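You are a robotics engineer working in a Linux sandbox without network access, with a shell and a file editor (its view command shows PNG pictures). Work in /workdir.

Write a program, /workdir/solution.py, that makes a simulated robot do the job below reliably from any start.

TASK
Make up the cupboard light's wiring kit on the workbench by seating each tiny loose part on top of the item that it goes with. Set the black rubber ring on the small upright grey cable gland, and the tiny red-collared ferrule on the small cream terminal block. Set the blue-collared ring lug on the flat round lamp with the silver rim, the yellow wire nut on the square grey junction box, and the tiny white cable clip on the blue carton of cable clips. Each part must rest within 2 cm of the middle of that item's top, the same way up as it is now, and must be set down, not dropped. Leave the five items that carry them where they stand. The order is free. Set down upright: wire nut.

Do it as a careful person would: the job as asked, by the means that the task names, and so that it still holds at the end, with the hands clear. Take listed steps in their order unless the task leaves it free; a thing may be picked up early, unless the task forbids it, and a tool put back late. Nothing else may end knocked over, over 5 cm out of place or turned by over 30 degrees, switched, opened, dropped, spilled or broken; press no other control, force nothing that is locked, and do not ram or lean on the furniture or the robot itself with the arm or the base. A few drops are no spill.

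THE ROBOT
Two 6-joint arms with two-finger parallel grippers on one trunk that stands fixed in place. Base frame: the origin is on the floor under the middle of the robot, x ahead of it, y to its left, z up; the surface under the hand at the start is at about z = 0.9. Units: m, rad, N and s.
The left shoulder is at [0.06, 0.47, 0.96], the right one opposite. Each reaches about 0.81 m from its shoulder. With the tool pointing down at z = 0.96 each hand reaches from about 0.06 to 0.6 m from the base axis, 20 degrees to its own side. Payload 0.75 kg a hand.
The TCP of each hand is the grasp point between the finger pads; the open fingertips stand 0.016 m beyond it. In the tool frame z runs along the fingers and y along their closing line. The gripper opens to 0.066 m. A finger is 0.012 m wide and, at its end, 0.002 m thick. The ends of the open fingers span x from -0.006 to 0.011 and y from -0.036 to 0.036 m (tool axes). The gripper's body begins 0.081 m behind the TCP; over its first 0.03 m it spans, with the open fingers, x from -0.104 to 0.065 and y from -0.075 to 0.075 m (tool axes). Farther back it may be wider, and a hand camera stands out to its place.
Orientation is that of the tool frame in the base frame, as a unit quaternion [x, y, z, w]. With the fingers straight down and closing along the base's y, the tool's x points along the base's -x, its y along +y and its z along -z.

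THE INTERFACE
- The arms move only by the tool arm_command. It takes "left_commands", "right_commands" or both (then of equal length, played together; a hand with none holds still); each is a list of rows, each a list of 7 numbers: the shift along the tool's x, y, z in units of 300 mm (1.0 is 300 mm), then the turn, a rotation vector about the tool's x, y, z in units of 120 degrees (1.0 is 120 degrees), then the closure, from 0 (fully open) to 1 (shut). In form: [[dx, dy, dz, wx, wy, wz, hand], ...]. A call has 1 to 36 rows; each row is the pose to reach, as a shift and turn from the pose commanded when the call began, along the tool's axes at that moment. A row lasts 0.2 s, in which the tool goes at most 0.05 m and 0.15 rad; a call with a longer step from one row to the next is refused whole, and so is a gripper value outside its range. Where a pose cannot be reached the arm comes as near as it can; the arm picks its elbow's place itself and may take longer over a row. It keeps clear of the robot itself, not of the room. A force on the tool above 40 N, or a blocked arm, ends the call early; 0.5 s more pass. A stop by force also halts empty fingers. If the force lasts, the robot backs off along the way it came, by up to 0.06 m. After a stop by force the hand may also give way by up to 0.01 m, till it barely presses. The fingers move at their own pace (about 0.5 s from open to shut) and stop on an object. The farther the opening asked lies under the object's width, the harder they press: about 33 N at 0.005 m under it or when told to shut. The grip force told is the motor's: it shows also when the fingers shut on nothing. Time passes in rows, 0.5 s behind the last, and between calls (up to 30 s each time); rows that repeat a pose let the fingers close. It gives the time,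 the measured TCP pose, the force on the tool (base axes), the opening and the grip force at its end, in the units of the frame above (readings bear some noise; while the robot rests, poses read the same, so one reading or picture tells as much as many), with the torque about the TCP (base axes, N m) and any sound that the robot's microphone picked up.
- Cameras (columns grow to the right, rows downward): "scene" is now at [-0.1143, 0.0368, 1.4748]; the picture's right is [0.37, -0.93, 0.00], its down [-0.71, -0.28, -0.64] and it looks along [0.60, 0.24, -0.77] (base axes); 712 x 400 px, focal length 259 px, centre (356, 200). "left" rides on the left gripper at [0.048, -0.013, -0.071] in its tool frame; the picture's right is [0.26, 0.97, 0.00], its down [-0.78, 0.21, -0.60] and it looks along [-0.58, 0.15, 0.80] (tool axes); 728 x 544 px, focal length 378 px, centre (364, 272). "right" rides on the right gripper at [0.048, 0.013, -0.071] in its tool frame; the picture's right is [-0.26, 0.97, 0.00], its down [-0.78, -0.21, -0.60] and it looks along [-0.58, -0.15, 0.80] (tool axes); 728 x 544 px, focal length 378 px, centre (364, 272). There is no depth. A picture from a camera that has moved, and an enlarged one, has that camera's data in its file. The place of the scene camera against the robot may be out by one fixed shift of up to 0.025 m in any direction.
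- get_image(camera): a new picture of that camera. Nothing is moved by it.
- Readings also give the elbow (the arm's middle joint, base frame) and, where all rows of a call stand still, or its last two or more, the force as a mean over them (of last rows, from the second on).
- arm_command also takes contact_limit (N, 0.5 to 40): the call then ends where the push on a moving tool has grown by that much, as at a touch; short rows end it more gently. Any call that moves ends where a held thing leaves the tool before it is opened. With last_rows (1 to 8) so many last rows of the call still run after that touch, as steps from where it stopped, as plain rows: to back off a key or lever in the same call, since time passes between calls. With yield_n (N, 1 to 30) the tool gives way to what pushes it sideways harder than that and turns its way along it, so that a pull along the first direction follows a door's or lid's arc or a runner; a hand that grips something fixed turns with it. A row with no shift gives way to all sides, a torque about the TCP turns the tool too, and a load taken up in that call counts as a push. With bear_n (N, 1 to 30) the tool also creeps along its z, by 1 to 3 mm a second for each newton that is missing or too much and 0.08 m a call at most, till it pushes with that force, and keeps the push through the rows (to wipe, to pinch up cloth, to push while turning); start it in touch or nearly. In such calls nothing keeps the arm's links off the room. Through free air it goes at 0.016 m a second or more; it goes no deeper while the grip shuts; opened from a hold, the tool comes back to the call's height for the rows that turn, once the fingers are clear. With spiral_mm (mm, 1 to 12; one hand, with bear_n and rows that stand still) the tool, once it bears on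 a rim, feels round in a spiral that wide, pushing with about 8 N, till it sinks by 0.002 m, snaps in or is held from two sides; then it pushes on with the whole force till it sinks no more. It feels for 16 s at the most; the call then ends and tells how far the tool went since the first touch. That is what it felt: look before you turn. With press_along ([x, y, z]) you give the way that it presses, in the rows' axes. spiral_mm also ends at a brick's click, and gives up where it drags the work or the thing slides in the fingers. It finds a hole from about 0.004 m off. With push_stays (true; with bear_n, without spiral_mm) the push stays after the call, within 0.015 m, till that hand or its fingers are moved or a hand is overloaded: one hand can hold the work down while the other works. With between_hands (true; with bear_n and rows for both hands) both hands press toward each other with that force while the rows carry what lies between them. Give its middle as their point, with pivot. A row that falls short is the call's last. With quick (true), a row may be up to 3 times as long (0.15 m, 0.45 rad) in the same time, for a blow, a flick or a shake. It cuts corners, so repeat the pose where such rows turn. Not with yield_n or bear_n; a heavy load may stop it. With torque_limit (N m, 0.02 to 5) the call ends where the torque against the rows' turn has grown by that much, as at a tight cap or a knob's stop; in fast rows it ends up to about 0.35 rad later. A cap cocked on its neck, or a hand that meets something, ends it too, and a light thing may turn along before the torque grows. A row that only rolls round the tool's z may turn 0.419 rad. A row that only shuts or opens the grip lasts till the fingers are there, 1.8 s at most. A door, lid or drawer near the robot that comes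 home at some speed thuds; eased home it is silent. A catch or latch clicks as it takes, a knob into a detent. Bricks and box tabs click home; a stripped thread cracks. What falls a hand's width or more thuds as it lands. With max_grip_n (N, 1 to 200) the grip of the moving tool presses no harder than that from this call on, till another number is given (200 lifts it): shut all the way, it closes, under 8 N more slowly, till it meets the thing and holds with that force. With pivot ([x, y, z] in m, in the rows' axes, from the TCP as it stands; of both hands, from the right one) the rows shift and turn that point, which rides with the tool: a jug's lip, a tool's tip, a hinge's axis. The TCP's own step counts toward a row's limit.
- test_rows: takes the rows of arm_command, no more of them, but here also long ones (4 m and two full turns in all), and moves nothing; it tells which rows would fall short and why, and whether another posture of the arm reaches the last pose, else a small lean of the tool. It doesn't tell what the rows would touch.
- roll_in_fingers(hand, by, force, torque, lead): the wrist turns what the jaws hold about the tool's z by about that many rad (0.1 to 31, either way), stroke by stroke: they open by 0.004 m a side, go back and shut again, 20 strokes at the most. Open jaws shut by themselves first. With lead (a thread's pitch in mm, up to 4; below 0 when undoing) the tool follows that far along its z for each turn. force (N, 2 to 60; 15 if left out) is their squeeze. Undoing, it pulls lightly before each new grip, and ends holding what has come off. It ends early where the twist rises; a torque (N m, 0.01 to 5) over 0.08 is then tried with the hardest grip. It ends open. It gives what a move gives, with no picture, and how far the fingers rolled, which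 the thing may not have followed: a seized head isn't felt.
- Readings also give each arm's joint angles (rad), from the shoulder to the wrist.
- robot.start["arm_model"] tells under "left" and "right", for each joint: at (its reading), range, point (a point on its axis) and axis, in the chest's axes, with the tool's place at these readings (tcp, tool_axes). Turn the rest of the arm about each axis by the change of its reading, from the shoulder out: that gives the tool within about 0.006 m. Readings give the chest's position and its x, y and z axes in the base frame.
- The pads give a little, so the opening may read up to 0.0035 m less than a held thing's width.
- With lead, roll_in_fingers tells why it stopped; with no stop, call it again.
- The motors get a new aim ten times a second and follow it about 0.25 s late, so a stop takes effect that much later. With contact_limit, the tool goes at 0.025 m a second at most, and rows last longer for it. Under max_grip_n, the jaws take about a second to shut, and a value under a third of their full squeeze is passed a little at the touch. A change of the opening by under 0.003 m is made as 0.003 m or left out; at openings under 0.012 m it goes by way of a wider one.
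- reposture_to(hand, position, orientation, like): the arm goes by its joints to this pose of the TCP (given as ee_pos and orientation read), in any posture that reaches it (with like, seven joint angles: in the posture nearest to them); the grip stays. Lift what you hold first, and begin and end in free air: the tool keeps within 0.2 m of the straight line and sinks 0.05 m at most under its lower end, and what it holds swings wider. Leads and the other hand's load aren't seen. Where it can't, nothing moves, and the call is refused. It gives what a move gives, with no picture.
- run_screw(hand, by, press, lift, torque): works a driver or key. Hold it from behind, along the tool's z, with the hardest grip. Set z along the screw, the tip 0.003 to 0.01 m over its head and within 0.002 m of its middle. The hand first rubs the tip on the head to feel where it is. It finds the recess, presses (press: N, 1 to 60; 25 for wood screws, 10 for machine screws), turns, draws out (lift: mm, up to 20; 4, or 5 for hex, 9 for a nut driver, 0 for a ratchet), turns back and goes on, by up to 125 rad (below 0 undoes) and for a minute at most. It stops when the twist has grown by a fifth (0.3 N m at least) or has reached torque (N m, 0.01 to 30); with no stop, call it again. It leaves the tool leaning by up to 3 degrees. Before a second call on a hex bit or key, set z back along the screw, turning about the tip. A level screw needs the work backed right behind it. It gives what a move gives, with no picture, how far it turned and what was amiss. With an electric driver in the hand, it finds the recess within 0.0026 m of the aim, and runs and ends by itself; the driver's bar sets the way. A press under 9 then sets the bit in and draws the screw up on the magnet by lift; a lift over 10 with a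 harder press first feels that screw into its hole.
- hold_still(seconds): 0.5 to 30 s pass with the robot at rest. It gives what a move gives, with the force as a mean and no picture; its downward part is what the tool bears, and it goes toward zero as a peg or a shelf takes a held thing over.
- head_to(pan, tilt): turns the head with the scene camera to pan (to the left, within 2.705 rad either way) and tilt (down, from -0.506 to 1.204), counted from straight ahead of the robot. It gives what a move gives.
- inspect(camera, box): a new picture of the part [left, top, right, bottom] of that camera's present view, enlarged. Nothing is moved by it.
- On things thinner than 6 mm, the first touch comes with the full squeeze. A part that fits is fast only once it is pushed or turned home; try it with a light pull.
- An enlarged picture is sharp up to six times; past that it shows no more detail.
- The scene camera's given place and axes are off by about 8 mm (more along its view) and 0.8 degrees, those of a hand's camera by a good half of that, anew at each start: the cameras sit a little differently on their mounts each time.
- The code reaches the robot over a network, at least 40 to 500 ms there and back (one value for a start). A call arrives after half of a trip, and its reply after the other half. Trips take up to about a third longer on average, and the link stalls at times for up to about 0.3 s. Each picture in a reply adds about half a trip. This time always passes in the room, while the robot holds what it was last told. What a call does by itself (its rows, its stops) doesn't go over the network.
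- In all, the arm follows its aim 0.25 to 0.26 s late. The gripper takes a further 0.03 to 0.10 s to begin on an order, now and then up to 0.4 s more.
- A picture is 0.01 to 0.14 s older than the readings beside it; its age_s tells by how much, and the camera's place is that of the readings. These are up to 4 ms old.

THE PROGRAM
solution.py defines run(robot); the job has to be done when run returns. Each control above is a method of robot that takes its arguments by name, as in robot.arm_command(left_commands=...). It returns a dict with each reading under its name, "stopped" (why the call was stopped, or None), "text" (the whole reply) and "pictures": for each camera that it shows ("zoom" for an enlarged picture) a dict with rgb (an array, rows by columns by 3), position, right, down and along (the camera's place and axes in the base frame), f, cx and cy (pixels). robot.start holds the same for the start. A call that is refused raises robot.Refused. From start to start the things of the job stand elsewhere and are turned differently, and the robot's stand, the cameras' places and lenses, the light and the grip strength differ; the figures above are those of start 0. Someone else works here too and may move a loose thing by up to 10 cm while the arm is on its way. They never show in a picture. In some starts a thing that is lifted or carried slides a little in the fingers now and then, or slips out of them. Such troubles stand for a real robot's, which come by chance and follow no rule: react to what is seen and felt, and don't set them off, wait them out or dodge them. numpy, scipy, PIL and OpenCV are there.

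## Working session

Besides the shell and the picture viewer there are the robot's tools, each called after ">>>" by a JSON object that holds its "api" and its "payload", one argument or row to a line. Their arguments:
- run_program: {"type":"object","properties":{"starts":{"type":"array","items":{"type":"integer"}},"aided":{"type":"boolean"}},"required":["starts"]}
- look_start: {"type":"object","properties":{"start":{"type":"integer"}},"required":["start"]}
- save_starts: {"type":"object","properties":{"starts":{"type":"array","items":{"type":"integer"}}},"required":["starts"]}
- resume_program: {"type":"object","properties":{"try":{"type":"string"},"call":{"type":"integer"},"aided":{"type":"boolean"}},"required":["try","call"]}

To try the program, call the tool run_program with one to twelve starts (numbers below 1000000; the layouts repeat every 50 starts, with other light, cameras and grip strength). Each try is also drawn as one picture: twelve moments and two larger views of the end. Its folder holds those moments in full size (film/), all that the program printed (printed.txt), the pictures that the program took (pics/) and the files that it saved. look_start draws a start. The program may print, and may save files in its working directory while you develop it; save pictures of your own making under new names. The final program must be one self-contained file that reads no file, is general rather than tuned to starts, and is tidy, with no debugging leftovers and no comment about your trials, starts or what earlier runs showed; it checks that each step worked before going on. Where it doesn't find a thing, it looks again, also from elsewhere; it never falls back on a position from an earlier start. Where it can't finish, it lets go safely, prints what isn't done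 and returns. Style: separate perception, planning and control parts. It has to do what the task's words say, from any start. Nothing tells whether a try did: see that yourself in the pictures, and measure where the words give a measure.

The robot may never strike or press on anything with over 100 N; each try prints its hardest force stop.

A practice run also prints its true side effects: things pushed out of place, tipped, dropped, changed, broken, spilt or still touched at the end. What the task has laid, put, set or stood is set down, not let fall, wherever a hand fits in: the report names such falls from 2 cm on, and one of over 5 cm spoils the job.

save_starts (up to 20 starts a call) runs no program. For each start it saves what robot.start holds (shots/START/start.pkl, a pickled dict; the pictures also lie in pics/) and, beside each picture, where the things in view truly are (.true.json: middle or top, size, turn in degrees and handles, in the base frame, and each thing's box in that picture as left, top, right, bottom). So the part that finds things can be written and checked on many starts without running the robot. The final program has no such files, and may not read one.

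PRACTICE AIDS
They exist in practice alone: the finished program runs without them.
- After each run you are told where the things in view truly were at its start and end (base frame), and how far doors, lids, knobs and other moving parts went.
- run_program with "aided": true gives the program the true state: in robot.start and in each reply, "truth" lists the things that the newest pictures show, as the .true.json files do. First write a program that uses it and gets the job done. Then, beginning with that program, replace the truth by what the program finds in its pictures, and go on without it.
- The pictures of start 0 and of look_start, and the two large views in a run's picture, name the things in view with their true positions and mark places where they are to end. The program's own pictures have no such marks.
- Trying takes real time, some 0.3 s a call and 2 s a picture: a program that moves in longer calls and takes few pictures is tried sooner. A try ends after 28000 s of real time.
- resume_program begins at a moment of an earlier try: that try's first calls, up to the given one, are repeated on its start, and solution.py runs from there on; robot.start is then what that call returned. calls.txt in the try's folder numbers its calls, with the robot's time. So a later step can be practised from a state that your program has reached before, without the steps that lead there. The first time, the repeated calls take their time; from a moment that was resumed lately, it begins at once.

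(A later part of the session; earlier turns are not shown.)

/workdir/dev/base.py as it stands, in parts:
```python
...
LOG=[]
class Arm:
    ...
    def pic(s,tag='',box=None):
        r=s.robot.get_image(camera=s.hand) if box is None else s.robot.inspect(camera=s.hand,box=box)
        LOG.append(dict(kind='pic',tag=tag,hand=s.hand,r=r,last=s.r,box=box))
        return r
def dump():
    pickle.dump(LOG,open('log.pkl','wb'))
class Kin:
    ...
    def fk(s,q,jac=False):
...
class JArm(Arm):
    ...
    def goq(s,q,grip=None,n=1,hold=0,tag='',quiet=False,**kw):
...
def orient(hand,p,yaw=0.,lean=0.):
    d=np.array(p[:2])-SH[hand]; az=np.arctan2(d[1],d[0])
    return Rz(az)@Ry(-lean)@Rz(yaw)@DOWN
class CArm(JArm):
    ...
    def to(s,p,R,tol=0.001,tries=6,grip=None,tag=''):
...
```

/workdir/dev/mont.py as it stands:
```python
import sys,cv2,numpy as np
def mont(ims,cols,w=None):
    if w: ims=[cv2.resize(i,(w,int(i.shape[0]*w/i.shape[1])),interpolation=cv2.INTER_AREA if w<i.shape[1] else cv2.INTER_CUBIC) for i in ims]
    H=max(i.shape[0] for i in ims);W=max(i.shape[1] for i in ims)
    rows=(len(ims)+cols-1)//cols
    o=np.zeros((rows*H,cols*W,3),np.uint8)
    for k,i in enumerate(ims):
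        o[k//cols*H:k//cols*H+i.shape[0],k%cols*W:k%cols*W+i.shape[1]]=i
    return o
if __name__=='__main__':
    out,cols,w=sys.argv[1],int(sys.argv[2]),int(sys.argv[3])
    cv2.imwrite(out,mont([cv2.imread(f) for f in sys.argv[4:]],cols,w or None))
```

View /tmp/m1.png

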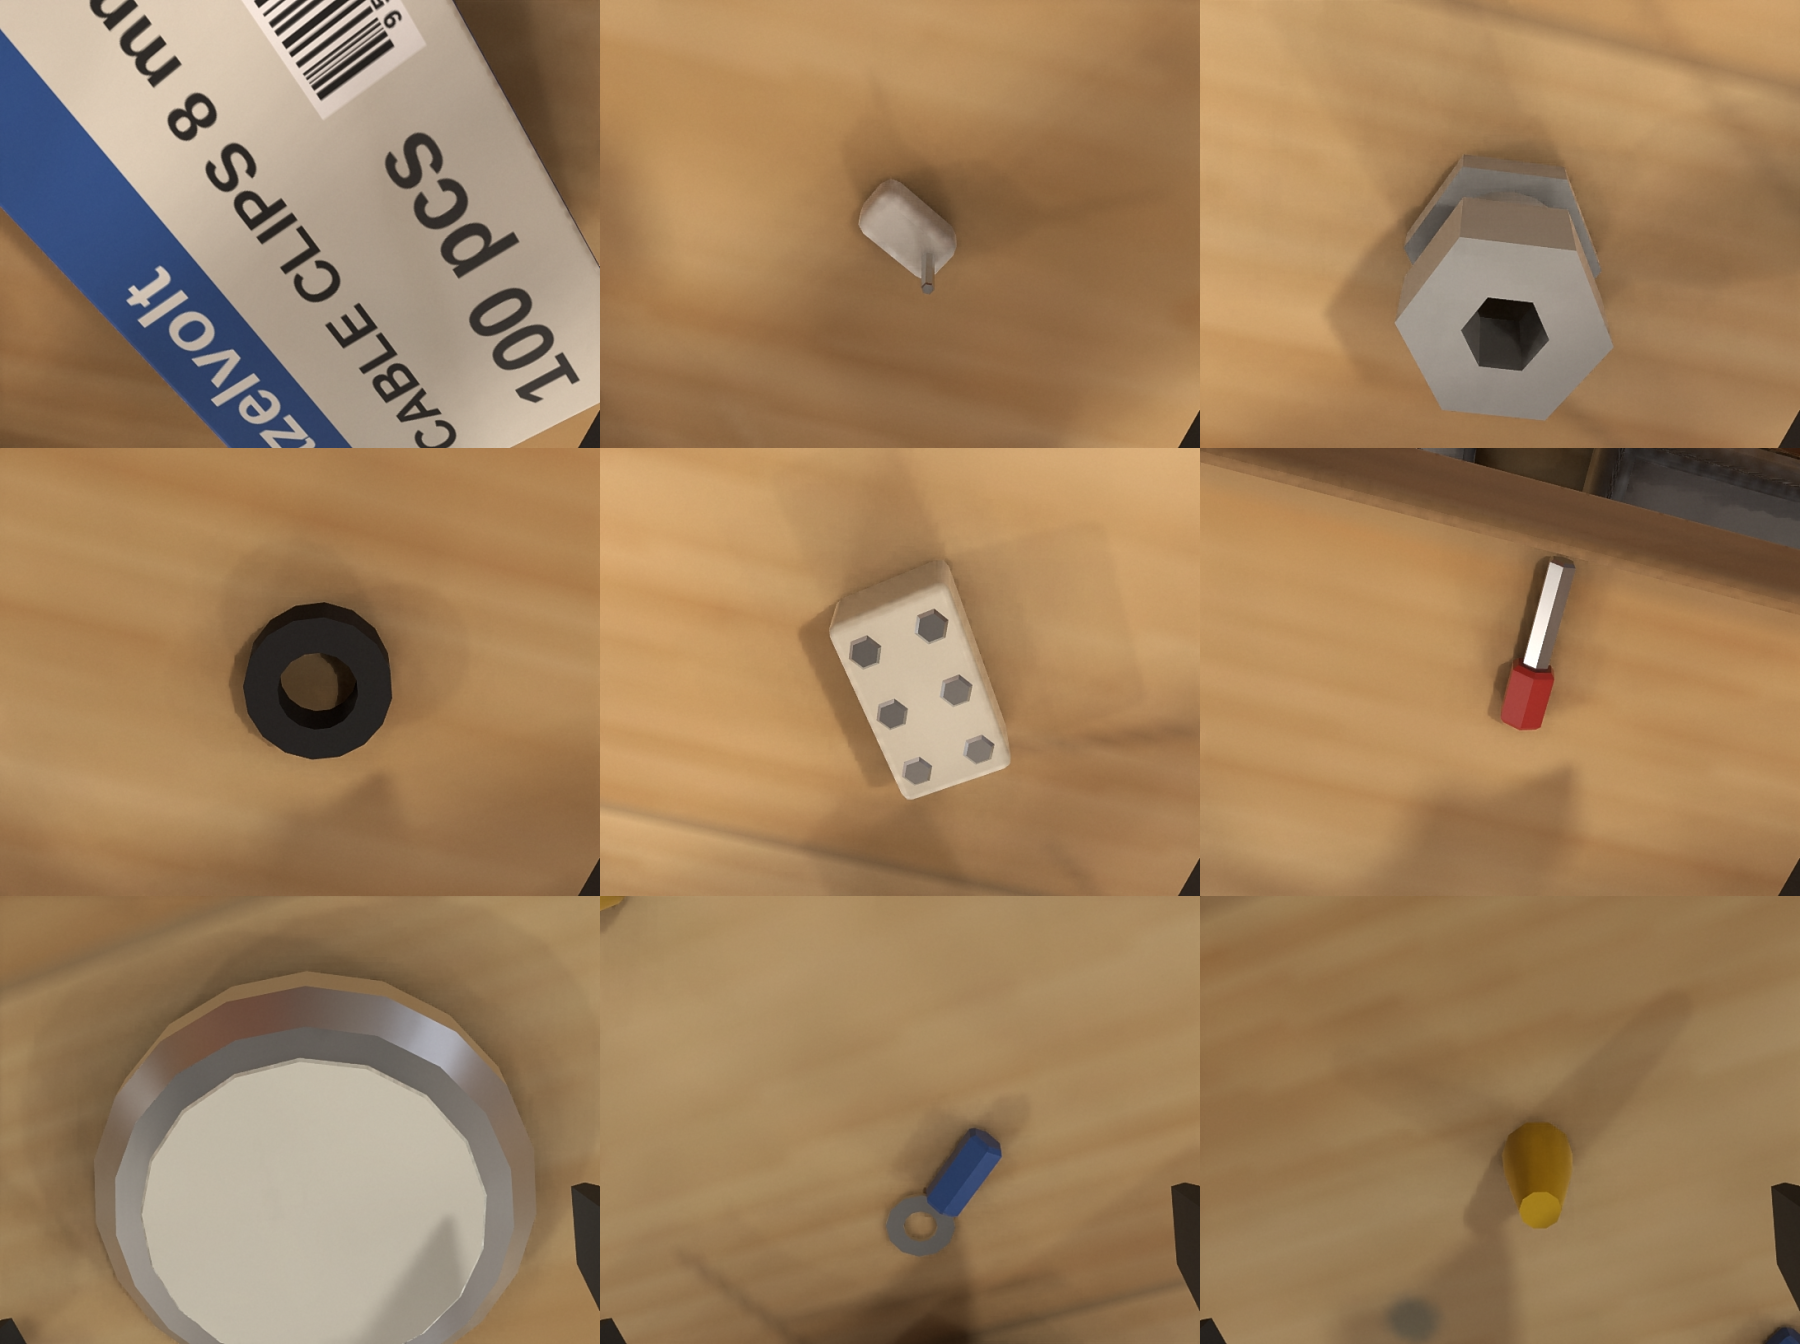

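View /tmp/m2.png

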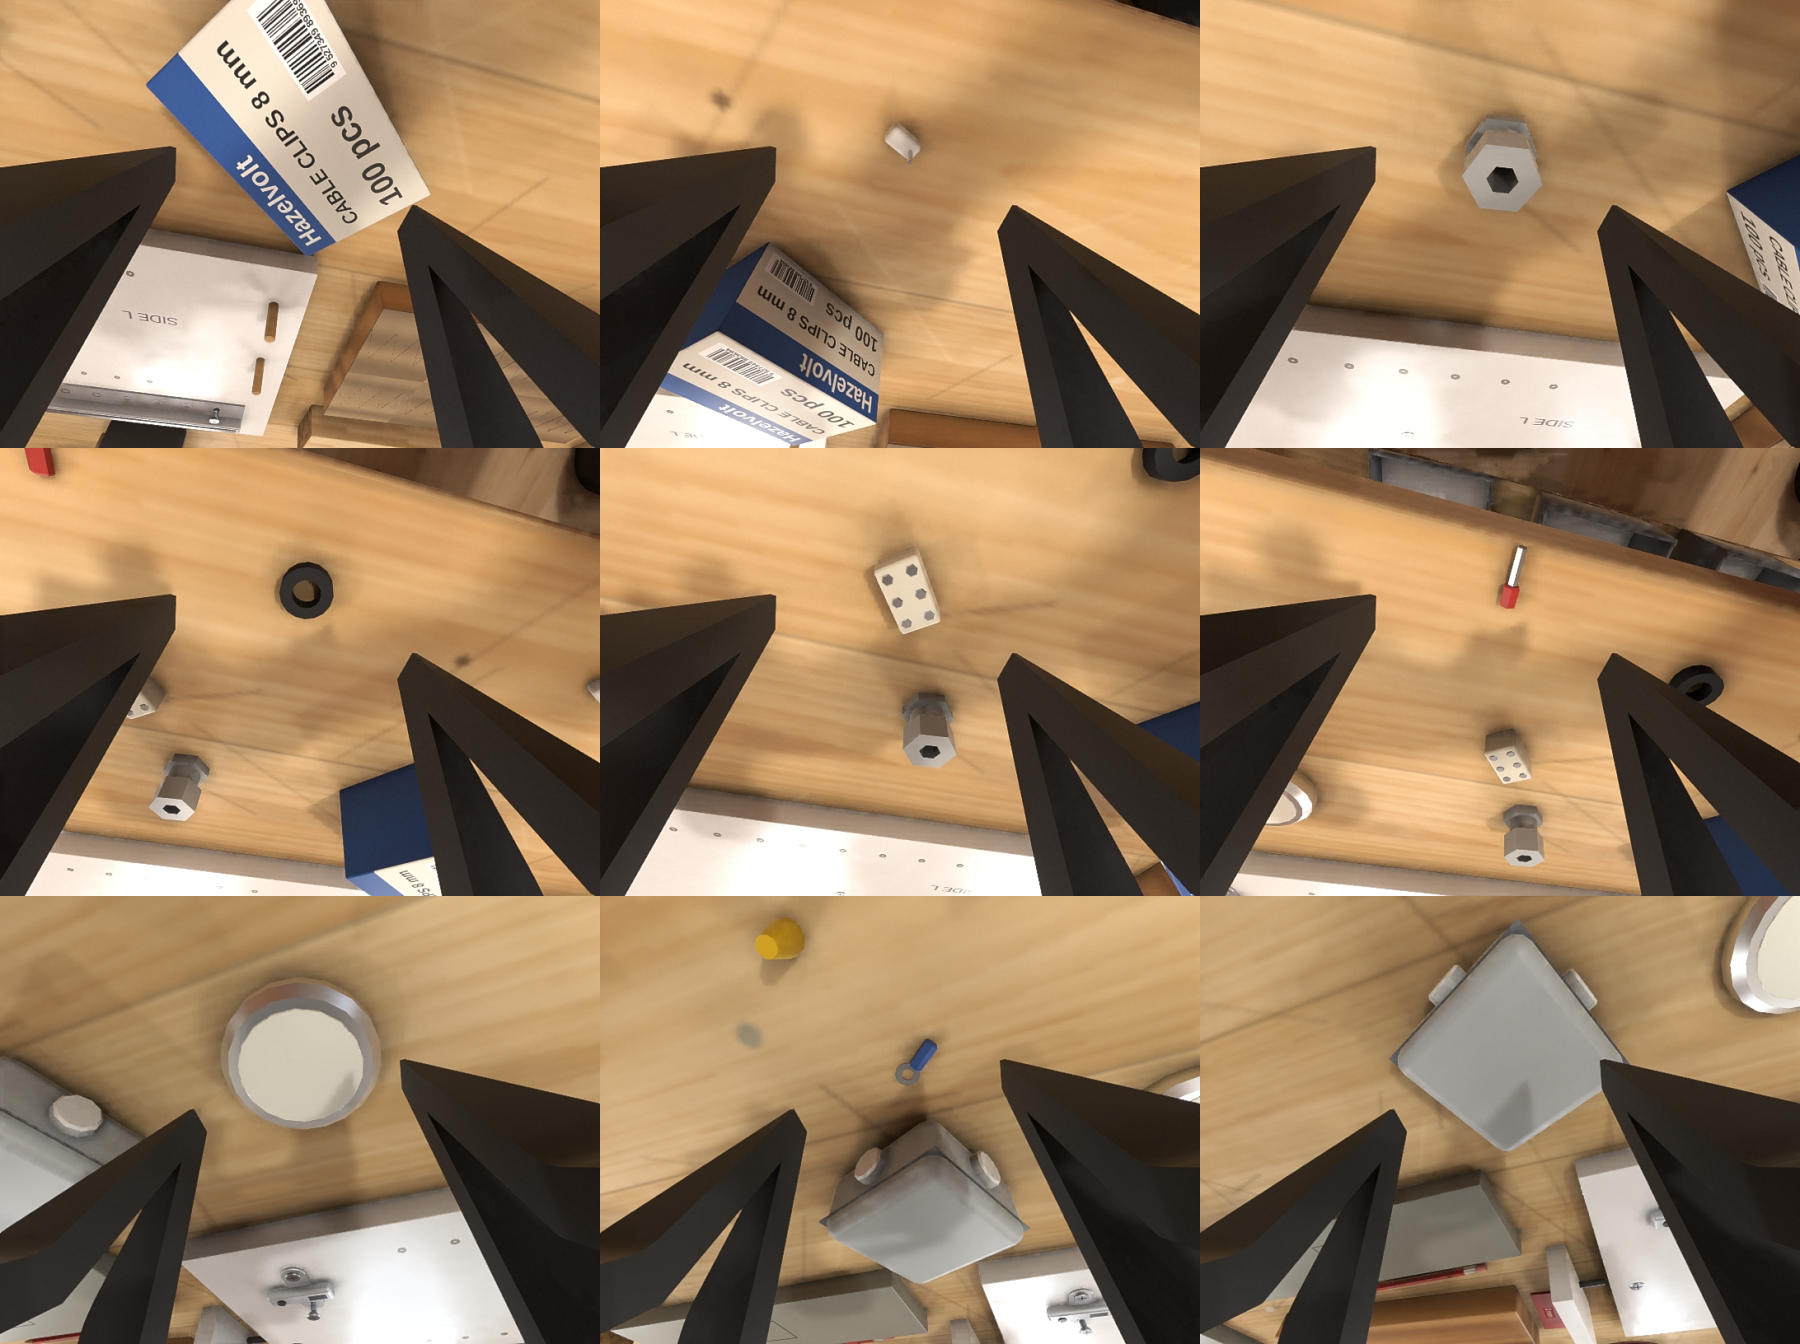

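```bash
cd /workdir/dev; cat > a2.py <<'E'
from base import *
from mont import mont
L=pickle.load(open('../runs/004_start5/log.pkl','rb'))
P=[e for e in L if e['kind']=='pic']
print(P[3]['r']['truth'][:3])
cv2.imwrite('/tmp/m1.png',mont([e['r']['pictures'][e['hand']]['rgb'][...,::-1] for e in P[10:22]],4,364))
E
python3 a2.py
```

```text
[{'name': 'wire nut', 'centre': [0.309, -0.233, 0.911], 'size': [0.013, 0.013, 0.022], 'yaw': -161.0, 'tilt': 0, 'foot_top_z': [0.9, 0.922]}, {'name': 'surface junction box', 'centre': [0.453, -0.221, 0.92], 'size': [0.08, 0.08, 0.04], 'yaw': 115.0, 'tilt': 0, 'foot_top_z': [0.9, 0.94]}, {'name': 'ring lug', 'centre': [0.372, -0.202, 0.903], 'size': [0.026, 0.011, 0.006], 'yaw': -50.0, 'tilt': 0, 'foot_top_z': [0.9, 0.906]}]
```

View /tmp/m1.png

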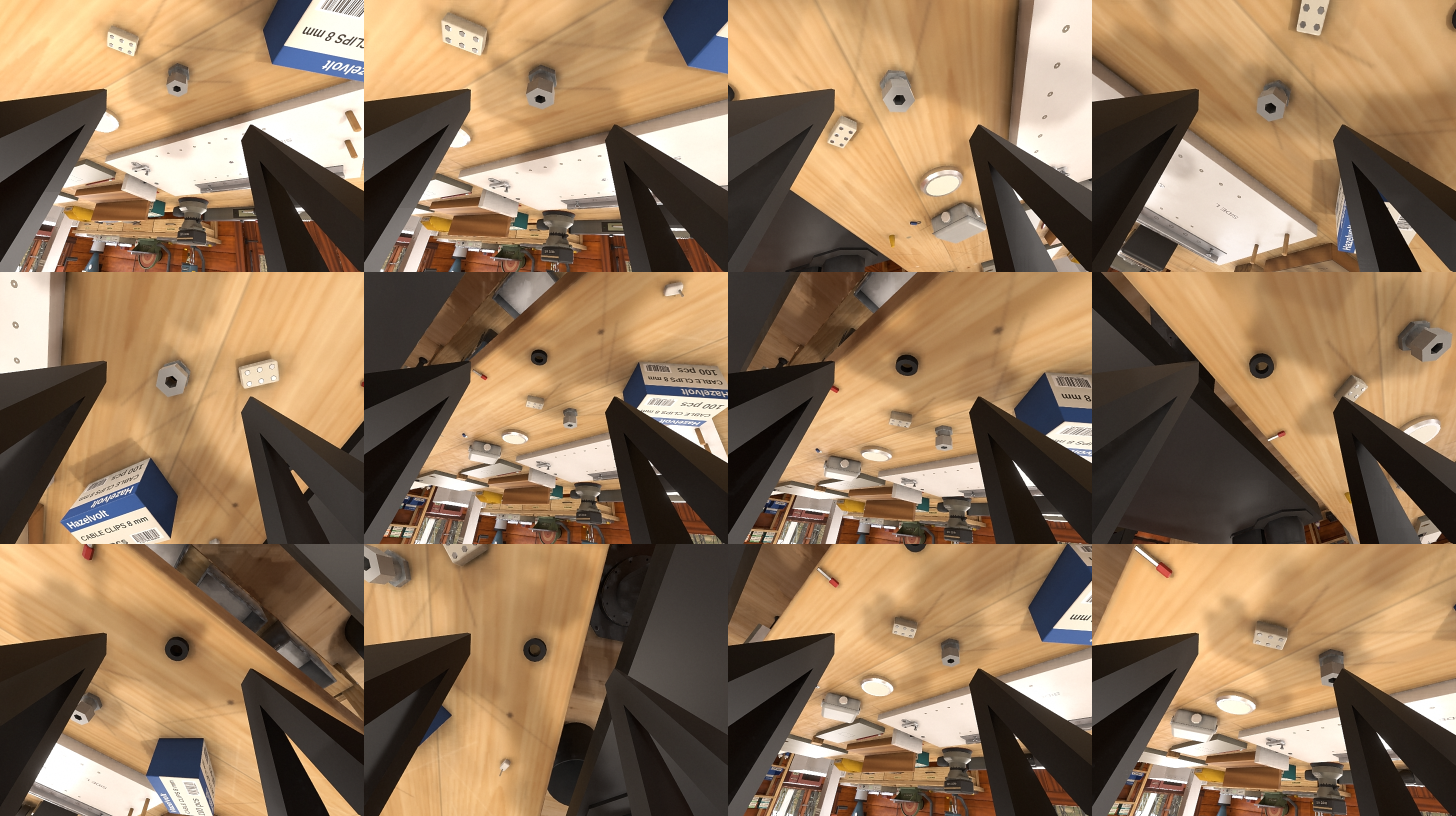

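```bash
cd /workdir/dev; cat > ba.py <<'E'
from base import *
import itertools
from scipy.optimize import least_squares
from scipy.sparse import lil_matrix
run=sys.argv[1]; hand=sys.argv[2]
L=pickle.load(open(f'../runs/{run}/log.pkl','rb')); st=L[0]['r']; K=Kin(st,hand)
P=[];last=None;prev=None
for e in L:
    if e['kind']=='move' and e['hand']==hand: last=e
    if e['kind']=='pic' and e['hand']==hand and not e['box']: P.append((e['r']['pictures'][hand],last,e['tag']))
stack=np.array([p[0]['rgb'].max(2) for p in P]); fm=np.percentile(stack,80,axis=0)<110
fm=cv2.morphologyEx(fm.astype(np.uint8),cv2.MORPH_OPEN,np.ones((9,9))); mask=(1-cv2.dilate(fm,np.ones((15,15))))*255
sift=cv2.SIFT_create(2500,contrastThreshold=0.015)
F=[sift.detectAndCompute(cv2.cvtColor(p[0]['rgb'],cv2.COLOR_RGB2GRAY),mask) for p in P]
def pose(p): return np.array([p['right'],p['down'],p['along']]).T,np.array(p['position'])
f=P[0][0]['f']
X=[(np.array([k.pt for k in kp])+0.5-[364,272])/f for kp,_ in F]
bf=cv2.BFMatcher(); M=[]
for i,j in itertools.combinations(range(len(P)),2):
    m=[a for a,b in bf.knnMatch(F[i][1],F[j][1],k=2) if a.distance<0.7*b.distance]
    if len(m)<15: continue
    a=X[i][[x.queryIdx for x in m]]; b=X[j][[x.trainIdx for x in m]]
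    E,inl=cv2.findEssentialMat(a,b,np.eye(3),cv2.USAC_MAGSAC,0.999,0.8/f)
    if inl is None or inl.sum()<14: continue
    inl=inl.ravel()>0; M.append((i,j,a[inl][:80],b[inl][:80],[(x.queryIdx,x.trainIdx) for x,o in zip(m,inl) if o]))
print(len(P),len(M),sum(len(m[2]) for m in M))
pickle.dump(dict(P=[({k:v for k,v in p.items() if k!='rgb'},{k:v for k,v in l.items() if k!='r'},t) for p,l,t in P],M=M,X=X,K=K),open(f'/tmp/ba_{run}_{hand}.pkl','wb'))
E
cat > ba2.py <<'E'
from base import *
from scipy.optimize import least_squares
D=pickle.load(open(f'/tmp/ba_{sys.argv[1]}_{sys.argv[2]}.pkl','rb')); P,M,K=D['P'],D['M'],D['K']; f=378.5
def pose(p): return np.array([p['right'],p['down'],p['along']]).T,np.array(p['position'])
C=[pose(p[0]) for p in P]; Q=[p[1]['q'] for p in P]
FK=[K.fk(q,True) for q in Q]
# gravity torque shape: point masses at elbow, wrist, tcp
def grav(q):
    R=np.eye(3); t=K.cp.copy(); A=[];Pt=[]
    for a,p,d in zip(K.ax,K.pt,q-K.q0):
        A.append(R@a);Pt.append(R@p+t); S=cv2.Rodrigues(a*d)[0]; t=t+R@(p-S@p); R=R@S
    tcp=R@K.tcp+t; tau=np.zeros(6)
    for m,c,n in((1.4,(Pt[1]+Pt[2])/2,2),(1.0,(Pt[2]+Pt[4])/2,3),(0.4,Pt[4],4),(0.9,0.5*Pt[4]+0.5*tcp,6)):
        for j in range(n): tau[j]+=A[j]@np.cross(c-Pt[j],[0,0,-9.81*m])
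    return tau
G=np.array([grav(q) for q in Q])
LAG=np.array([p[1]['qc']-p[1]['q'] for p in P])
def cams(dq,mt,mr):
    out=[]
    for (Rc,pc),q,(p0,R0,_),d in zip(C,Q,FK,dq):
        p1,R1=K.fk(q+d); out.append((R1@R0.T@Rc@cv2.Rodrigues(mr)[0],p1+R1@(R0.T@(pc-p0)+mt)))
    return out
def epi(c):
    r=[]
    for i,j,a,b,_ in M:
        a=np.c_[a,np.ones(len(a))];b=np.c_[b,np.ones(len(b))]
        R=c[j][0].T@c[i][0]; t=c[j][0].T@(c[i][1]-c[j][1]); E=np.cross(t,R.T).T
        Ea=a@E.T; Eb=b@E
        r.append(f*(b*Ea).sum(1)/np.sqrt((Ea[:,:2]**2).sum(1)+(Eb[:,:2]**2).sum(1)))
    return np.concatenate(r)
n=len(P)
def fit(name,fn,x0,sig):
    for fs in (10,2,0.7):
        s=least_squares(lambda x:np.r_[epi(cams(*fn(x))),x/sig*0.7],x0,loss='cauchy',f_scale=fs,x_scale=sig,max_nfev=25); x0=s.x
    r=epi(cams(*fn(s.x))); print(name,'med',np.median(abs(r)),'p80',np.percentile(abs(r),80),np.round(s.x[:24]*1e3,1)); return s.x
print('none',np.median(abs(epi(C))))
x=fit('offs',lambda x:(np.tile(x[:6],(n,1)),x[6:9],x[9:12]),np.zeros(12),np.r_[[.05]*6,[.004]*3,[.008]*3])
x=fit('offs+sag',lambda x:(x[:6]+G*x[12:18],x[6:9],x[9:12]),np.r_[x,np.zeros(6)],np.r_[[.05]*6,[.004]*3,[.008]*3,[.01]*3,[.05]*3])
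y=fit('offs+sag+gain',lambda x:(x[:6]+G*x[12:18]+(np.array(Q)-np.mean(Q,0))*x[18:24],x[6:9],x[9:12]),np.r_[x,np.zeros(6)],np.r_[[.05]*6,[.004]*3,[.008]*3,[.01]*3,[.05]*3,[.02]*6])
y=fit('offs+sag+lag',lambda x:(x[:6]+G*x[12:18]+LAG*x[18:24],x[6:9],x[9:12]),np.r_[x,np.zeros(6)],np.r_[[.05]*6,[.004]*3,[.008]*3,[.01]*3,[.05]*3,[.5]*6])
z=fit('free',lambda z:(x[:6]+G*x[12:18]+z[6:].reshape(n,6),x[6:9]+z[:3],x[9:12]+z[3:6]),np.zeros(6*n+6),np.r_[[.004]*3,[.008]*3,np.full(6*n,.008)])
for i in range(n): print(np.round(Q[i],2),np.round((x[:6]+G[i]*x[12:18]+z[6+6*i:12+6*i])*1e3),np.round(LAG[i]*1e3),np.round(G[i],1),sum(len(m[2]) for m in M if i in m[:2]))
E
time python3 ba.py 004_start5 left; time python3 ba2.py 004_start5 left
```

```text
30 90 3765
none 0.878666204260708
offs med 0.24520801244961002 p80 0.6053932310960978 [  0.   -1.2  -3.7   9.3 -16.4 -39.   -1.    1.9  11.2   4.9   1.5   0.4]
offs+sag med 0.24189570999717538 p80 0.587994112362149 [ -0.   -3.1  13.7   9.4 -17.6 -38.3  -0.9   2.   12.9   5.3   1.    1.2   0.    0.   -3.4 -53.   11.3  -0.3]
offs+sag+gain med 0.24157324679932665 p80 0.5851297508079754 [  0.  -20.   12.7   9.4 -11.2 -38.2  -1.    2.   10.6   5.3   1.    1.1  -0.    2.7  -4.  -37.8  -0.3  -0.1   1.  -22.8   0.4  11.9  -1.8  -0.2]
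offs+sag+lag med 0.2306712903471258 p80 0.5512989987606888 [ -0.   -3.1   2.7   9.6 -14.8 -39.   -0.9   1.9  13.2   4.9   1.    0.1   0.    0.   -1.6 -24.8   7.1  -0.2 -45.3 -14.1  -0.9 -52.8 -66.  -41.1]
free med 0.1892175423111972 p80 0.49398738105925594 [19.4 -4.9  9.3 -1.   7.5 -1.5 -6.1 -2.7  4.2  0.9 -0.1 -6.5 -8.  -4.4  6.1  1.7 -1.  -8.8 12.1 19.  -7.9  3.9  0.4  4.1]
[ 0.5  -0.24  1.87  0.01  1.17 -0.  ] [ -6.  -6.  -1.  11. -14. -45.] [ -4. -32.   4.   3.  -6.  -4.] [ 0.   5.2  5.6 -0.   0.3  0. ] 491
[ 0.5  -0.17  1.88  0.01  1.08 -0.01] [ -8.  -7.   1.  11. -15. -47.] [  7. -31. -14.  -4.  -8.   9.] [ 0.   5.8  5.5 -0.   0.3  0. ] 479
[ 0.44  0.07  1.59  0.01  1.32 -1.38] [ 12.  16. -13.  14. -15. -34.] [ -2. -35. -20.   1.   9.  -2.] [ 0.   7.8  5.4 -0.   0.2 -0. ] 270
[ 0.57  0.07  1.58 -0.01  1.32  1.37] [-24.   8.  -4.  12. -13. -71.] [ -4. -39.  -0.   2.  -7.  -4.] [0.  7.8 5.4 0.  0.2 0. ] 166
[ 0.54  0.07  1.6  -0.01  1.21  2.49] [  1.  10.   2. -10.  14. -37.] [-4. -3. -3.  3. -1.  1.] [0.  7.9 5.5 0.  0.2 0. ] 365
[ 0.6  -0.81  2.26  0.    1.35 -0.  ] [ -1.  15. -12.   9. -24. -40.] [ -2. -19.  -3.   4.  -5.  -7.] [ 0.   0.3  5.6 -0.   0.3  0. ] 564
[ 0.6  -0.64  2.37 -0.    1.05  0.01] [ -2.   9. -17.   7. -13. -41.] [ -2. -24.   5.   5.  -7.  -6.] [0.  1.7 5.5 0.  0.3 0. ] 479
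[ 0.49 -0.35  2.14  0.02  1.18 -1.42] [  45. -104.  189.   18. -241.  -99.] [  3. -26.   4.   1.  -5.   1.] [ 0.   3.9  5.3 -0.   0.2 -0. ] 163
[ 0.71 -0.35  2.14 -0.02  1.18  1.43] [ 218.   -2. -142.  -33.  -28.  -56.] [  2. -28.   4.  -1.  -8.   1.] [0.  3.9 5.3 0.  0.2 0. ] 16
[ 0.67 -0.35  2.12 -0.02  1.11  2.53] [-132.   87.   24.   67.  -15.   71.] [ 6.  5.  2. -1. -7.  7.] [0.  4.  5.4 0.  0.2 0. ] 62
[ 0.78  0.01  1.6   0.    1.18 -0.  ] [ -2.  -6.   3.   9. -17. -40.] [  4. -33. -15.  -4.   5.   7.] [0.  7.4 5.6 0.  0.3 0. ] 528
[ 0.78  0.15  1.59 -0.    1.06 -0.  ] [ -5. -10.   4.  10. -15. -44.] [  0. -36. -12.  -1.  -0.   2.] [0.  8.5 5.5 0.  0.3 0. ] 490
[ 0.73  0.4   1.19  0.01  1.38 -1.36] [ 24.  -6.   2.  -5. -19. -22.] [ -1. -39. -11.  -0.   2.   3.] [ 0.  10.5  5.4 -0.   0.2 -0. ] 86
[ 0.83  0.4   1.2  -0.01  1.37  1.36] [ -0.  -3.  -5.   9. -16. -38.] [  4. -35.  -5.   0.   1.   6.] [ 0.  10.5  5.5  0.   0.2  0. ] 0
[ 0.81  0.4   1.2  -0.01  1.27  2.48] [ 12.  42. -24.  15.  -4. -38.] [-0. -3. -3.  2. -3.  6.] [ 0.  10.6  5.5  0.   0.2  0. ] 82
[ 0.94 -0.46  2.06 -0.    1.19  0.01] [  3.  11. -12.   7. -19. -35.] [ -0.   5. -13.   2.  -3.  -3.] [0.  3.2 5.6 0.  0.3 0. ] 736
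[ 0.95 -0.28  2.11  0.    0.96  0.01] [  1.   4. -15.   8.  -9. -37.] [ -6.   2. -10.   2.  -6.  -4.] [ 0.   4.7  5.4 -0.   0.3  0. ] 511
[ 0.86 -0.03  1.82  0.01  1.18 -1.4 ] [ 24.  -2.  -3.  -1.  -9. -32.] [  5. -35.   2.   1.  -8.   1.] [ 0.   6.8  5.3 -0.   0.2 -0. ] 16
[ 1.02 -0.03  1.82 -0.01  1.18  1.39] [-54.   1. -57.  10. -26.  18.] [  6.  -0. -13.  -5.   2.  10.] [0.  6.8 5.3 0.  0.2 0. ] 18
[ 1.   -0.03  1.79 -0.02  1.11  2.51] [ -0.  -3.  -5.   9. -15. -38.] [ -3.   1. -15.   4.   4.  -0.] [0.  6.9 5.4 0.  0.2 0. ] 0
[ 0.92 -0.11  1.74  0.    1.17 -0.  ] [  1.  -3.  -1.   8. -17. -38.] [ -1. -35. -15.   1.   3.   8.] [ 0.   6.3  5.6 -0.   0.3  0. ] 589
[ 0.92  0.06  1.74 -0.    0.99 -0.01] [ -2.  -9.   0.   9. -12. -40.] [  8. -37. -16.  -4.   3.  13.] [0.  7.7 5.5 0.  0.3 0. ] 479
[ 0.86  0.31  1.37  0.01  1.29 -1.37] [ 22.  -5.  -1.  -1. -11. -30.] [ -2.  -4. -15.  -2.   6.  -6.] [ 0.   9.8  5.4 -0.   0.2 -0. ] 62
[ 0.98  0.31  1.37 -0.01  1.29  1.37] [ -0.  -3.  -5.   9. -16. -38.] [ -3. -43. -14.   3.  -3.  -6.] [0.  9.8 5.4 0.  0.2 0. ] 0
[ 0.96  0.31  1.34 -0.01  1.23  2.48] [ 16.  50. -42.  23.  10. -21.] [-1. -2.  1.  3.  1. -2.] [0.  9.9 5.5 0.  0.2 0. ] 68
[ 1.11 -0.23  1.86 -0.    1.16 -0.  ] [  2.   6.  -9.   8. -16. -37.] [ 2.  8. -2.  1. -6.  7.] [0.  5.3 5.6 0.  0.3 0. ] 469
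[ 1.11 -0.06  1.88  0.    0.97 -0.  ] [ -0.   2.  -9.   8. -11. -38.] [ -1. -37.   4.  -2. -12.   0.] [ 0.   6.7  5.4 -0.   0.3  0. ] 326
[ 1.04  0.2   1.52  0.01  1.25 -1.38] [ -0.  -3.  -5.  10. -16. -38.] [ -1. -42.   0.   7.  -3.  -7.] [ 0.   8.9  5.4 -0.   0.1 -0. ] 0
[ 1.17  0.2   1.53 -0.01  1.24  1.38] [-56. -45. -16.  95. -16. -29.] [ 5.  1. -5. -3.  1.  7.] [0.  8.8 5.4 0.  0.2 0. ] 15
[ 1.15  0.2   1.5  -0.01  1.18  2.49] [ -0.  -3.  -5.   9. -15. -38.] [ -1. -41. -14.   7.  -2.  -5.] [0.  9.  5.5 0.  0.2 0. ] 0
real	0m7.509s
user	0m9.552s
sys	0m0.263s

real	1m19.591s
user	1m41.142s
sys	0m0.188s
```

```bash
cd /workdir; cat dev/base.py > solution.py; cat >> solution.py <<'E'
def scene(robot,tag,p=None,w=200):
    if p is None: r=robot.get_image(camera='scene'); scene.c=r['pictures']['scene']; box=None
    else:
        c=scene.c; v=np.array([c['right'],c['down'],c['along']])@(np.array(p)-c['position']); u=c['f']*v[:2]/v[2]+[356,200]
        h=w*400/712; u=np.clip(u,[w/2,h/2],[712-w/2,400-h/2]); box=[int(u[0]-w/2),int(u[1]-h/2),int(u[0]+w/2),int(u[1]+h/2)]
        r=robot.inspect(camera='scene',box=box)
    LOG.append(dict(kind='pic',tag=tag,hand='scene',r=r,box=box))
def run(robot):
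    LOG.append(dict(kind='start',r=robot.start))
    T={t['name']:t for t in robot.start['truth']}
    L,Rr=CArm(robot,'left'),CArm(robot,'right')
    park={'left':[0.3,0.6,1.12],'right':[0.3,-0.6,1.12]}
    Rr.to(park['right'],orient('right',park['right']),tol=0.01)
    robot.head_to(pan=0.,tilt=0.8); scene(robot,'s')
    for yaw in (0,90,180-8):
        p=[0.3,0.05,1.1]; L.to(p,orient('left',p,np.radians(yaw-(60 if yaw<100 else 0))),tol=0.01); scene(robot,'grip',[0.3,0.05,1.19],300)
    L.to(p,orient('left',p),tol=0.01)
    for arm,names in ((L,['cable clip box','six millimetre cable clip','cable gland','grommet','three way terminal strip','wire ferrule']),(Rr,['cupboard downlight','ring lug','wire nut','surface junction box'])):
        for n in names:
            c=np.array(T[n]['centre']); top=T[n]['foot_top_z'][1]; big=max(T[n]['size'])>0.05
            for yaw,lean,z in ((0,30,1.0),(-75,10,1.0),(75,10,1.0),(150,25,1.0)):
                z=max(z,top+0.085)
                R=orient(arm.hand,c,np.radians(yaw),np.radians(lean))
                d=R@np.array([-0.3,0,1.]); p=np.array([c[0],c[1],top])+d*(z-top)/d[2]
                if arm.to(p,R,tol=0.002,tries=2,tag=f'{n} {yaw}'):
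                    arm.pic(f'{yaw}:{n}')
                    w=400 if big else 170; h=w*544/728
                    arm.pic(f'{yaw}:{n}',[int(360-w/2),int(max(0,180-h/2)),int(360+w/2),int(max(0,180-h/2)+h)])
            arm.to(arm.p+[0,0,0.03],orient(arm.hand,arm.p,0,0.35),tol=0.02)
        p=[0.5,0.15 if arm is L else -0.1,1.03]
        arm.to(p,orient(arm.hand,p,0,0.4),tol=0.005)
        for g in (0,0.25,0.5,0.7,0.85,1.0):
            arm.goq(arm.qc,grip=g,quiet=True); arm.pic('finger')
        arm.to(park[arm.hand],orient(arm.hand,park[arm.hand]),tol=0.01,grip=0)
    scene(robot,'s')
    for y in (0.27,0,-0.27): scene(robot,'tile',[0.42,y,0.9],180)
    dump()
E
```

```text
(no output)
```

>>> {"api": "run_program", "payload": {
  "starts": [5],
  "aided": true
}}

```text
start 5: the program ran to its end; ended at 331 s after 220 calls; force stops 0; side effects: none; picture: runs/005_start5/film.png
truly, at the start (base frame, m): wire nut middle [0.309, -0.233, 0.911], turned -161.0 degrees; surface junction box middle [0.453, -0.221, 0.92], turned 115.0 degrees; ring lug middle [0.372, -0.202, 0.903], turned -50.0 degrees; cupboard downlight middle [0.446, -0.08, 0.906], turned -124.0 degrees; wire ferrule middle [0.271, 0.048, 0.903], turned 180.0 degrees; three way terminal strip middle [0.364, 0.071, 0.907], turned 35.0 degrees; grommet middle [0.295, 0.146, 0.903], turned 167.0 degrees; cable gland middle [0.433, 0.099, 0.915], turned -174.0 degrees; six millimetre cable clip middle [0.31, 0.3, 0.904], turned 63.0 degrees; cable clip box middle [0.439, 0.261, 0.927], turned -131.0 degrees; hinge plate screw middle [0.637, -0.132, 0.928], turned to 0.0 degrees (shut 0.0, open 1080.0); front panel dowel middle [0.584, 0.272, 0.931], slid to 0.0 (shut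 0.0, open 0.01); misplaced screw middle [0.669, 0.079, 0.917], turned to 1080.0 degrees (shut 0.0, open 1080.0)
truly, at the end (base frame, m): wire nut middle [0.309, -0.233, 0.911], turned -161.0 degrees; surface junction box middle [0.453, -0.221, 0.92], turned 115.0 degrees; ring lug middle [0.372, -0.202, 0.903], turned -50.0 degrees; cupboard downlight middle [0.446, -0.08, 0.906], turned -124.0 degrees; three way terminal strip middle [0.364, 0.071, 0.907], turned 35.0 degrees; grommet middle [0.295, 0.146, 0.903], turned 167.0 degrees; cable gland middle [0.433, 0.099, 0.915], turned -174.0 degrees; cable clip box middle [0.439, 0.261, 0.927], turned -131.0 degrees; moisture meter power button middle [0.347, 0.695, 0.929], slid to -0.0 (shut 0.0, open 0.002); moisture meter middle [0.377, 0.701, 0.913], turned -78.0 degrees; press-in hinge middle [0.364, -0.753, 0.912], turned -10.0 degrees; distance meter power button middle [0.344, 0.793, 0.931], slid to -0.0 (shut 0.0, open 0.002); measure button middle [0.373, 0.79, 0.931], slid to -0.0 (shut 0.0, open 0.002); distance meter middle [0.37, 0.79, 0.914], turned -96.0 degrees; glue block middle [0.59, -0.62, 0.915], turned -76.0 degrees; press-in hinge middle [0.334, -0.904, 0.912], turned 6.0 degrees
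truly, parts that move: hinge plate screw turns from 0 (shut) to 1080 (open) degrees: 0 at the start, 0 to 0 on the way, 0 at the end; front panel dowel slides from 0 (shut) to 10 (open) mm: 0 at the start, 0 to 0 on the way, 0 at the end; misplaced screw turns from 0 (shut) to 1080 (open) degrees: 1080 at the start, 1080 to 1080 on the way, 1080 at the end; middle panel dowel slides from 0 (shut) to 10 (open) mm: 0 at the start, 0 to 0 on the way, 0 at the end; front runner screw turns from 0 (shut) to 1080 (open) degrees: 0 at the start, 0 to 0 on the way, 0 at the end; moisture meter power button slides from 0 (shut) to 2 (open) mm: -0 at the start, -0 to -0 on the way, -0 at the end; hinge plate screw thread slides from 0 (shut) to 9 (open) mm: 0 at the start, 0 to 0 on the way, 0 at the end; back runner screw turns from 0 (shut) to 1080 (open) degrees: 0 at the start, 0 to 0 on the way, 0 at the end
 7.  4.]
 [[2.2, -0.4, 5.4]] mid [ -1.  -6. -17.  -1.   6.  -4.] half [ 3. 18.  6.  2.  7.  4.]
cupboard downlight 0 [[0.3, -2.8, -7.7], [0.7, 1.2, 2.1]] mid [ -0. -14.  -8.   1.  -2.  -1.] half [ 3. 20.  8.  2.  4.  2.]
cupboard downlight -75 [[0.4, 1.3, -4.2], [-0.3, 1.6, -3.2]] mid [  0. -28.  -0.   1.  -6.   0.] half [ 3. 22. 10.  2.  4.  2.]
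cupboard downlight 75 [[0.3, 1.0, -1.5]] mid [ -0. -26.  -6.  -0.  -5.  -6.] half [ 3. 19.  6.  2.  5.  2.]
cupboard downlight 150 [[0.8, 0.9, 3.5], [0.5, 1.6, 0.0]] mid [  0. -24.  -3.   0.  -3.  -2.] half [ 3. 19.  6.  2.  5.  2.]
 [[-0.5, 1.0, -2.1]] mid [ -1. -25.  -6.   2.  -3.   2.] half [ 3. 19.  8.  2.  5.  2.]
ring lug 0 [[1.7, 1.6, 7.4], [-1.2, -1.6, -2.8]] mid [ -1. -16.  -1.   2.  -1.   1.] half [ 3. 18.  7.  2.  4.  3.]
ring lug -75 [[-1.3, -1.9, -4.2], [-0.6, -0.8, -0.7]] mid [ -0. -15. -14.   2.   4.   3.] half [ 3. 18.  7.  2.  3.  3.]
ring lug 75 [[0.3, 1.0, 3.3], [-0.1, 0.1, -1.0]] mid [ -1. -14. -12.   0.   4.  -7.] half [ 3. 18.  8.  2.  4.  3.]
ring lug 150 [[-0.2, 0.5, 2.8], [-1.3, 0.5, -1.1]] mid [ -2. -14.  -7.   1.  -4.  -5.] half [ 3. 17.  8.  2.  4.  2.]
 [[0.4, 0.1, 0.0]] mid [ -2. -17.  -5.   2.  -5.   4.] half [ 2. 15.  7.  2.  3.  2.]
wire nut 0 [[0.8, -0.9, 4.5], [-0.3, 0.2, -2.3]] mid [ 1. -8. -4.  1. -5.  4.] half [ 4. 15.  7.  3.  3.  2.]
wire nut -75 [[-0.5, 0.2, -4.1], [0.5, -0.3, -0.7]] mid [ -0. -14. -11.   2.   2.   4.] half [ 3. 15.  7.  2.  4.  2.]
wire nut 75 [[1.4, 0.3, 0.4]] mid [ -1. -15.  -9.   1.   2.  -7.] half [ 4. 14.  8.  2.  4.  2.]
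wire nut 150 [[-0.4, 0.1, 3.0], [-0.6, 0.9, -0.3]] mid [ -1. -13.  -5.   1.  -4.  -6.] half [ 3. 14.  7.  2.  3.  2.]
 [[-0.4, 0.3, -1.3]] mid [ -2. -13.  -8.   1.  -2.   4.] half [ 3. 13.  9.  3.  4.  2.]
surface junction box 0 [[1.1, -1.5, 1.2], [-0.0, 0.6, -1.4]] mid [  1. -14.  -8.   1.  -4.   2.] half [ 3. 13.  9.  3.  3.  2.]
surface junction box -75 [[0.5, 1.6, -0.3]] mid [  0. -17.  -4.   2.  -4.   5.] half [ 2. 13.  9.  2.  3.  2.]
surface junction box 75 [[0.0, -0.9, -4.0], [0.2, -1.1, -2.7]] mid [ -0. -21.  -6.   1.  -4.  -5.] half [ 2. 15.  9.  2.  3.  2.]
surface junction box 150 [[-0.2, 0.3, 0.4]] mid [ -0. -21.  -5.  -1.  -5.  -1.] half [ 3. 15.  9.  2.  3.  2.]
 [[0.8, 0.2, 0.4]] mid [ -1. -21.  -5.   1.  -3.   5.] half [ 2. 15.  9.  2.  4.  2.]
 [[-0.8, -2.1, -2.0]] mid [ -0. -17. -16.   1.  -2.   2.] half [ 2. 15.  9.  2.  4.  2.]
 [[0.8, 1.7, 3.5]] mid [ -4.  -8. -14.  -1.   4.   2.] half [ 2. 15.  9.  2.  4.  2.]
```

```bash
cd /workdir/dev; cat > a2.py <<'E'
from base import *
from mont import mont
L=pickle.load(open('../runs/005_start5/log.pkl','rb'))
Z=[e for e in L if e['kind']=='pic' and e['box'] and e['hand']!='scene']
ims=[e['r']['pictures']['zoom']['rgb'][...,::-1] for e in Z]
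print(len(ims))
cv2.imwrite('/tmp/n1.png',mont(ims[:20],4,400)); cv2.imwrite('/tmp/n2.png',mont(ims[20:],4,400))
Z=[e for e in L if e['kind']=='pic' and e['box'] and e['hand']=='scene']
cv2.imwrite('/tmp/n3.png',mont([e['r']['pictures']['zoom']['rgb'][...,::-1] for e in Z],2))
E
python3 a2.py
```

```text
40
```

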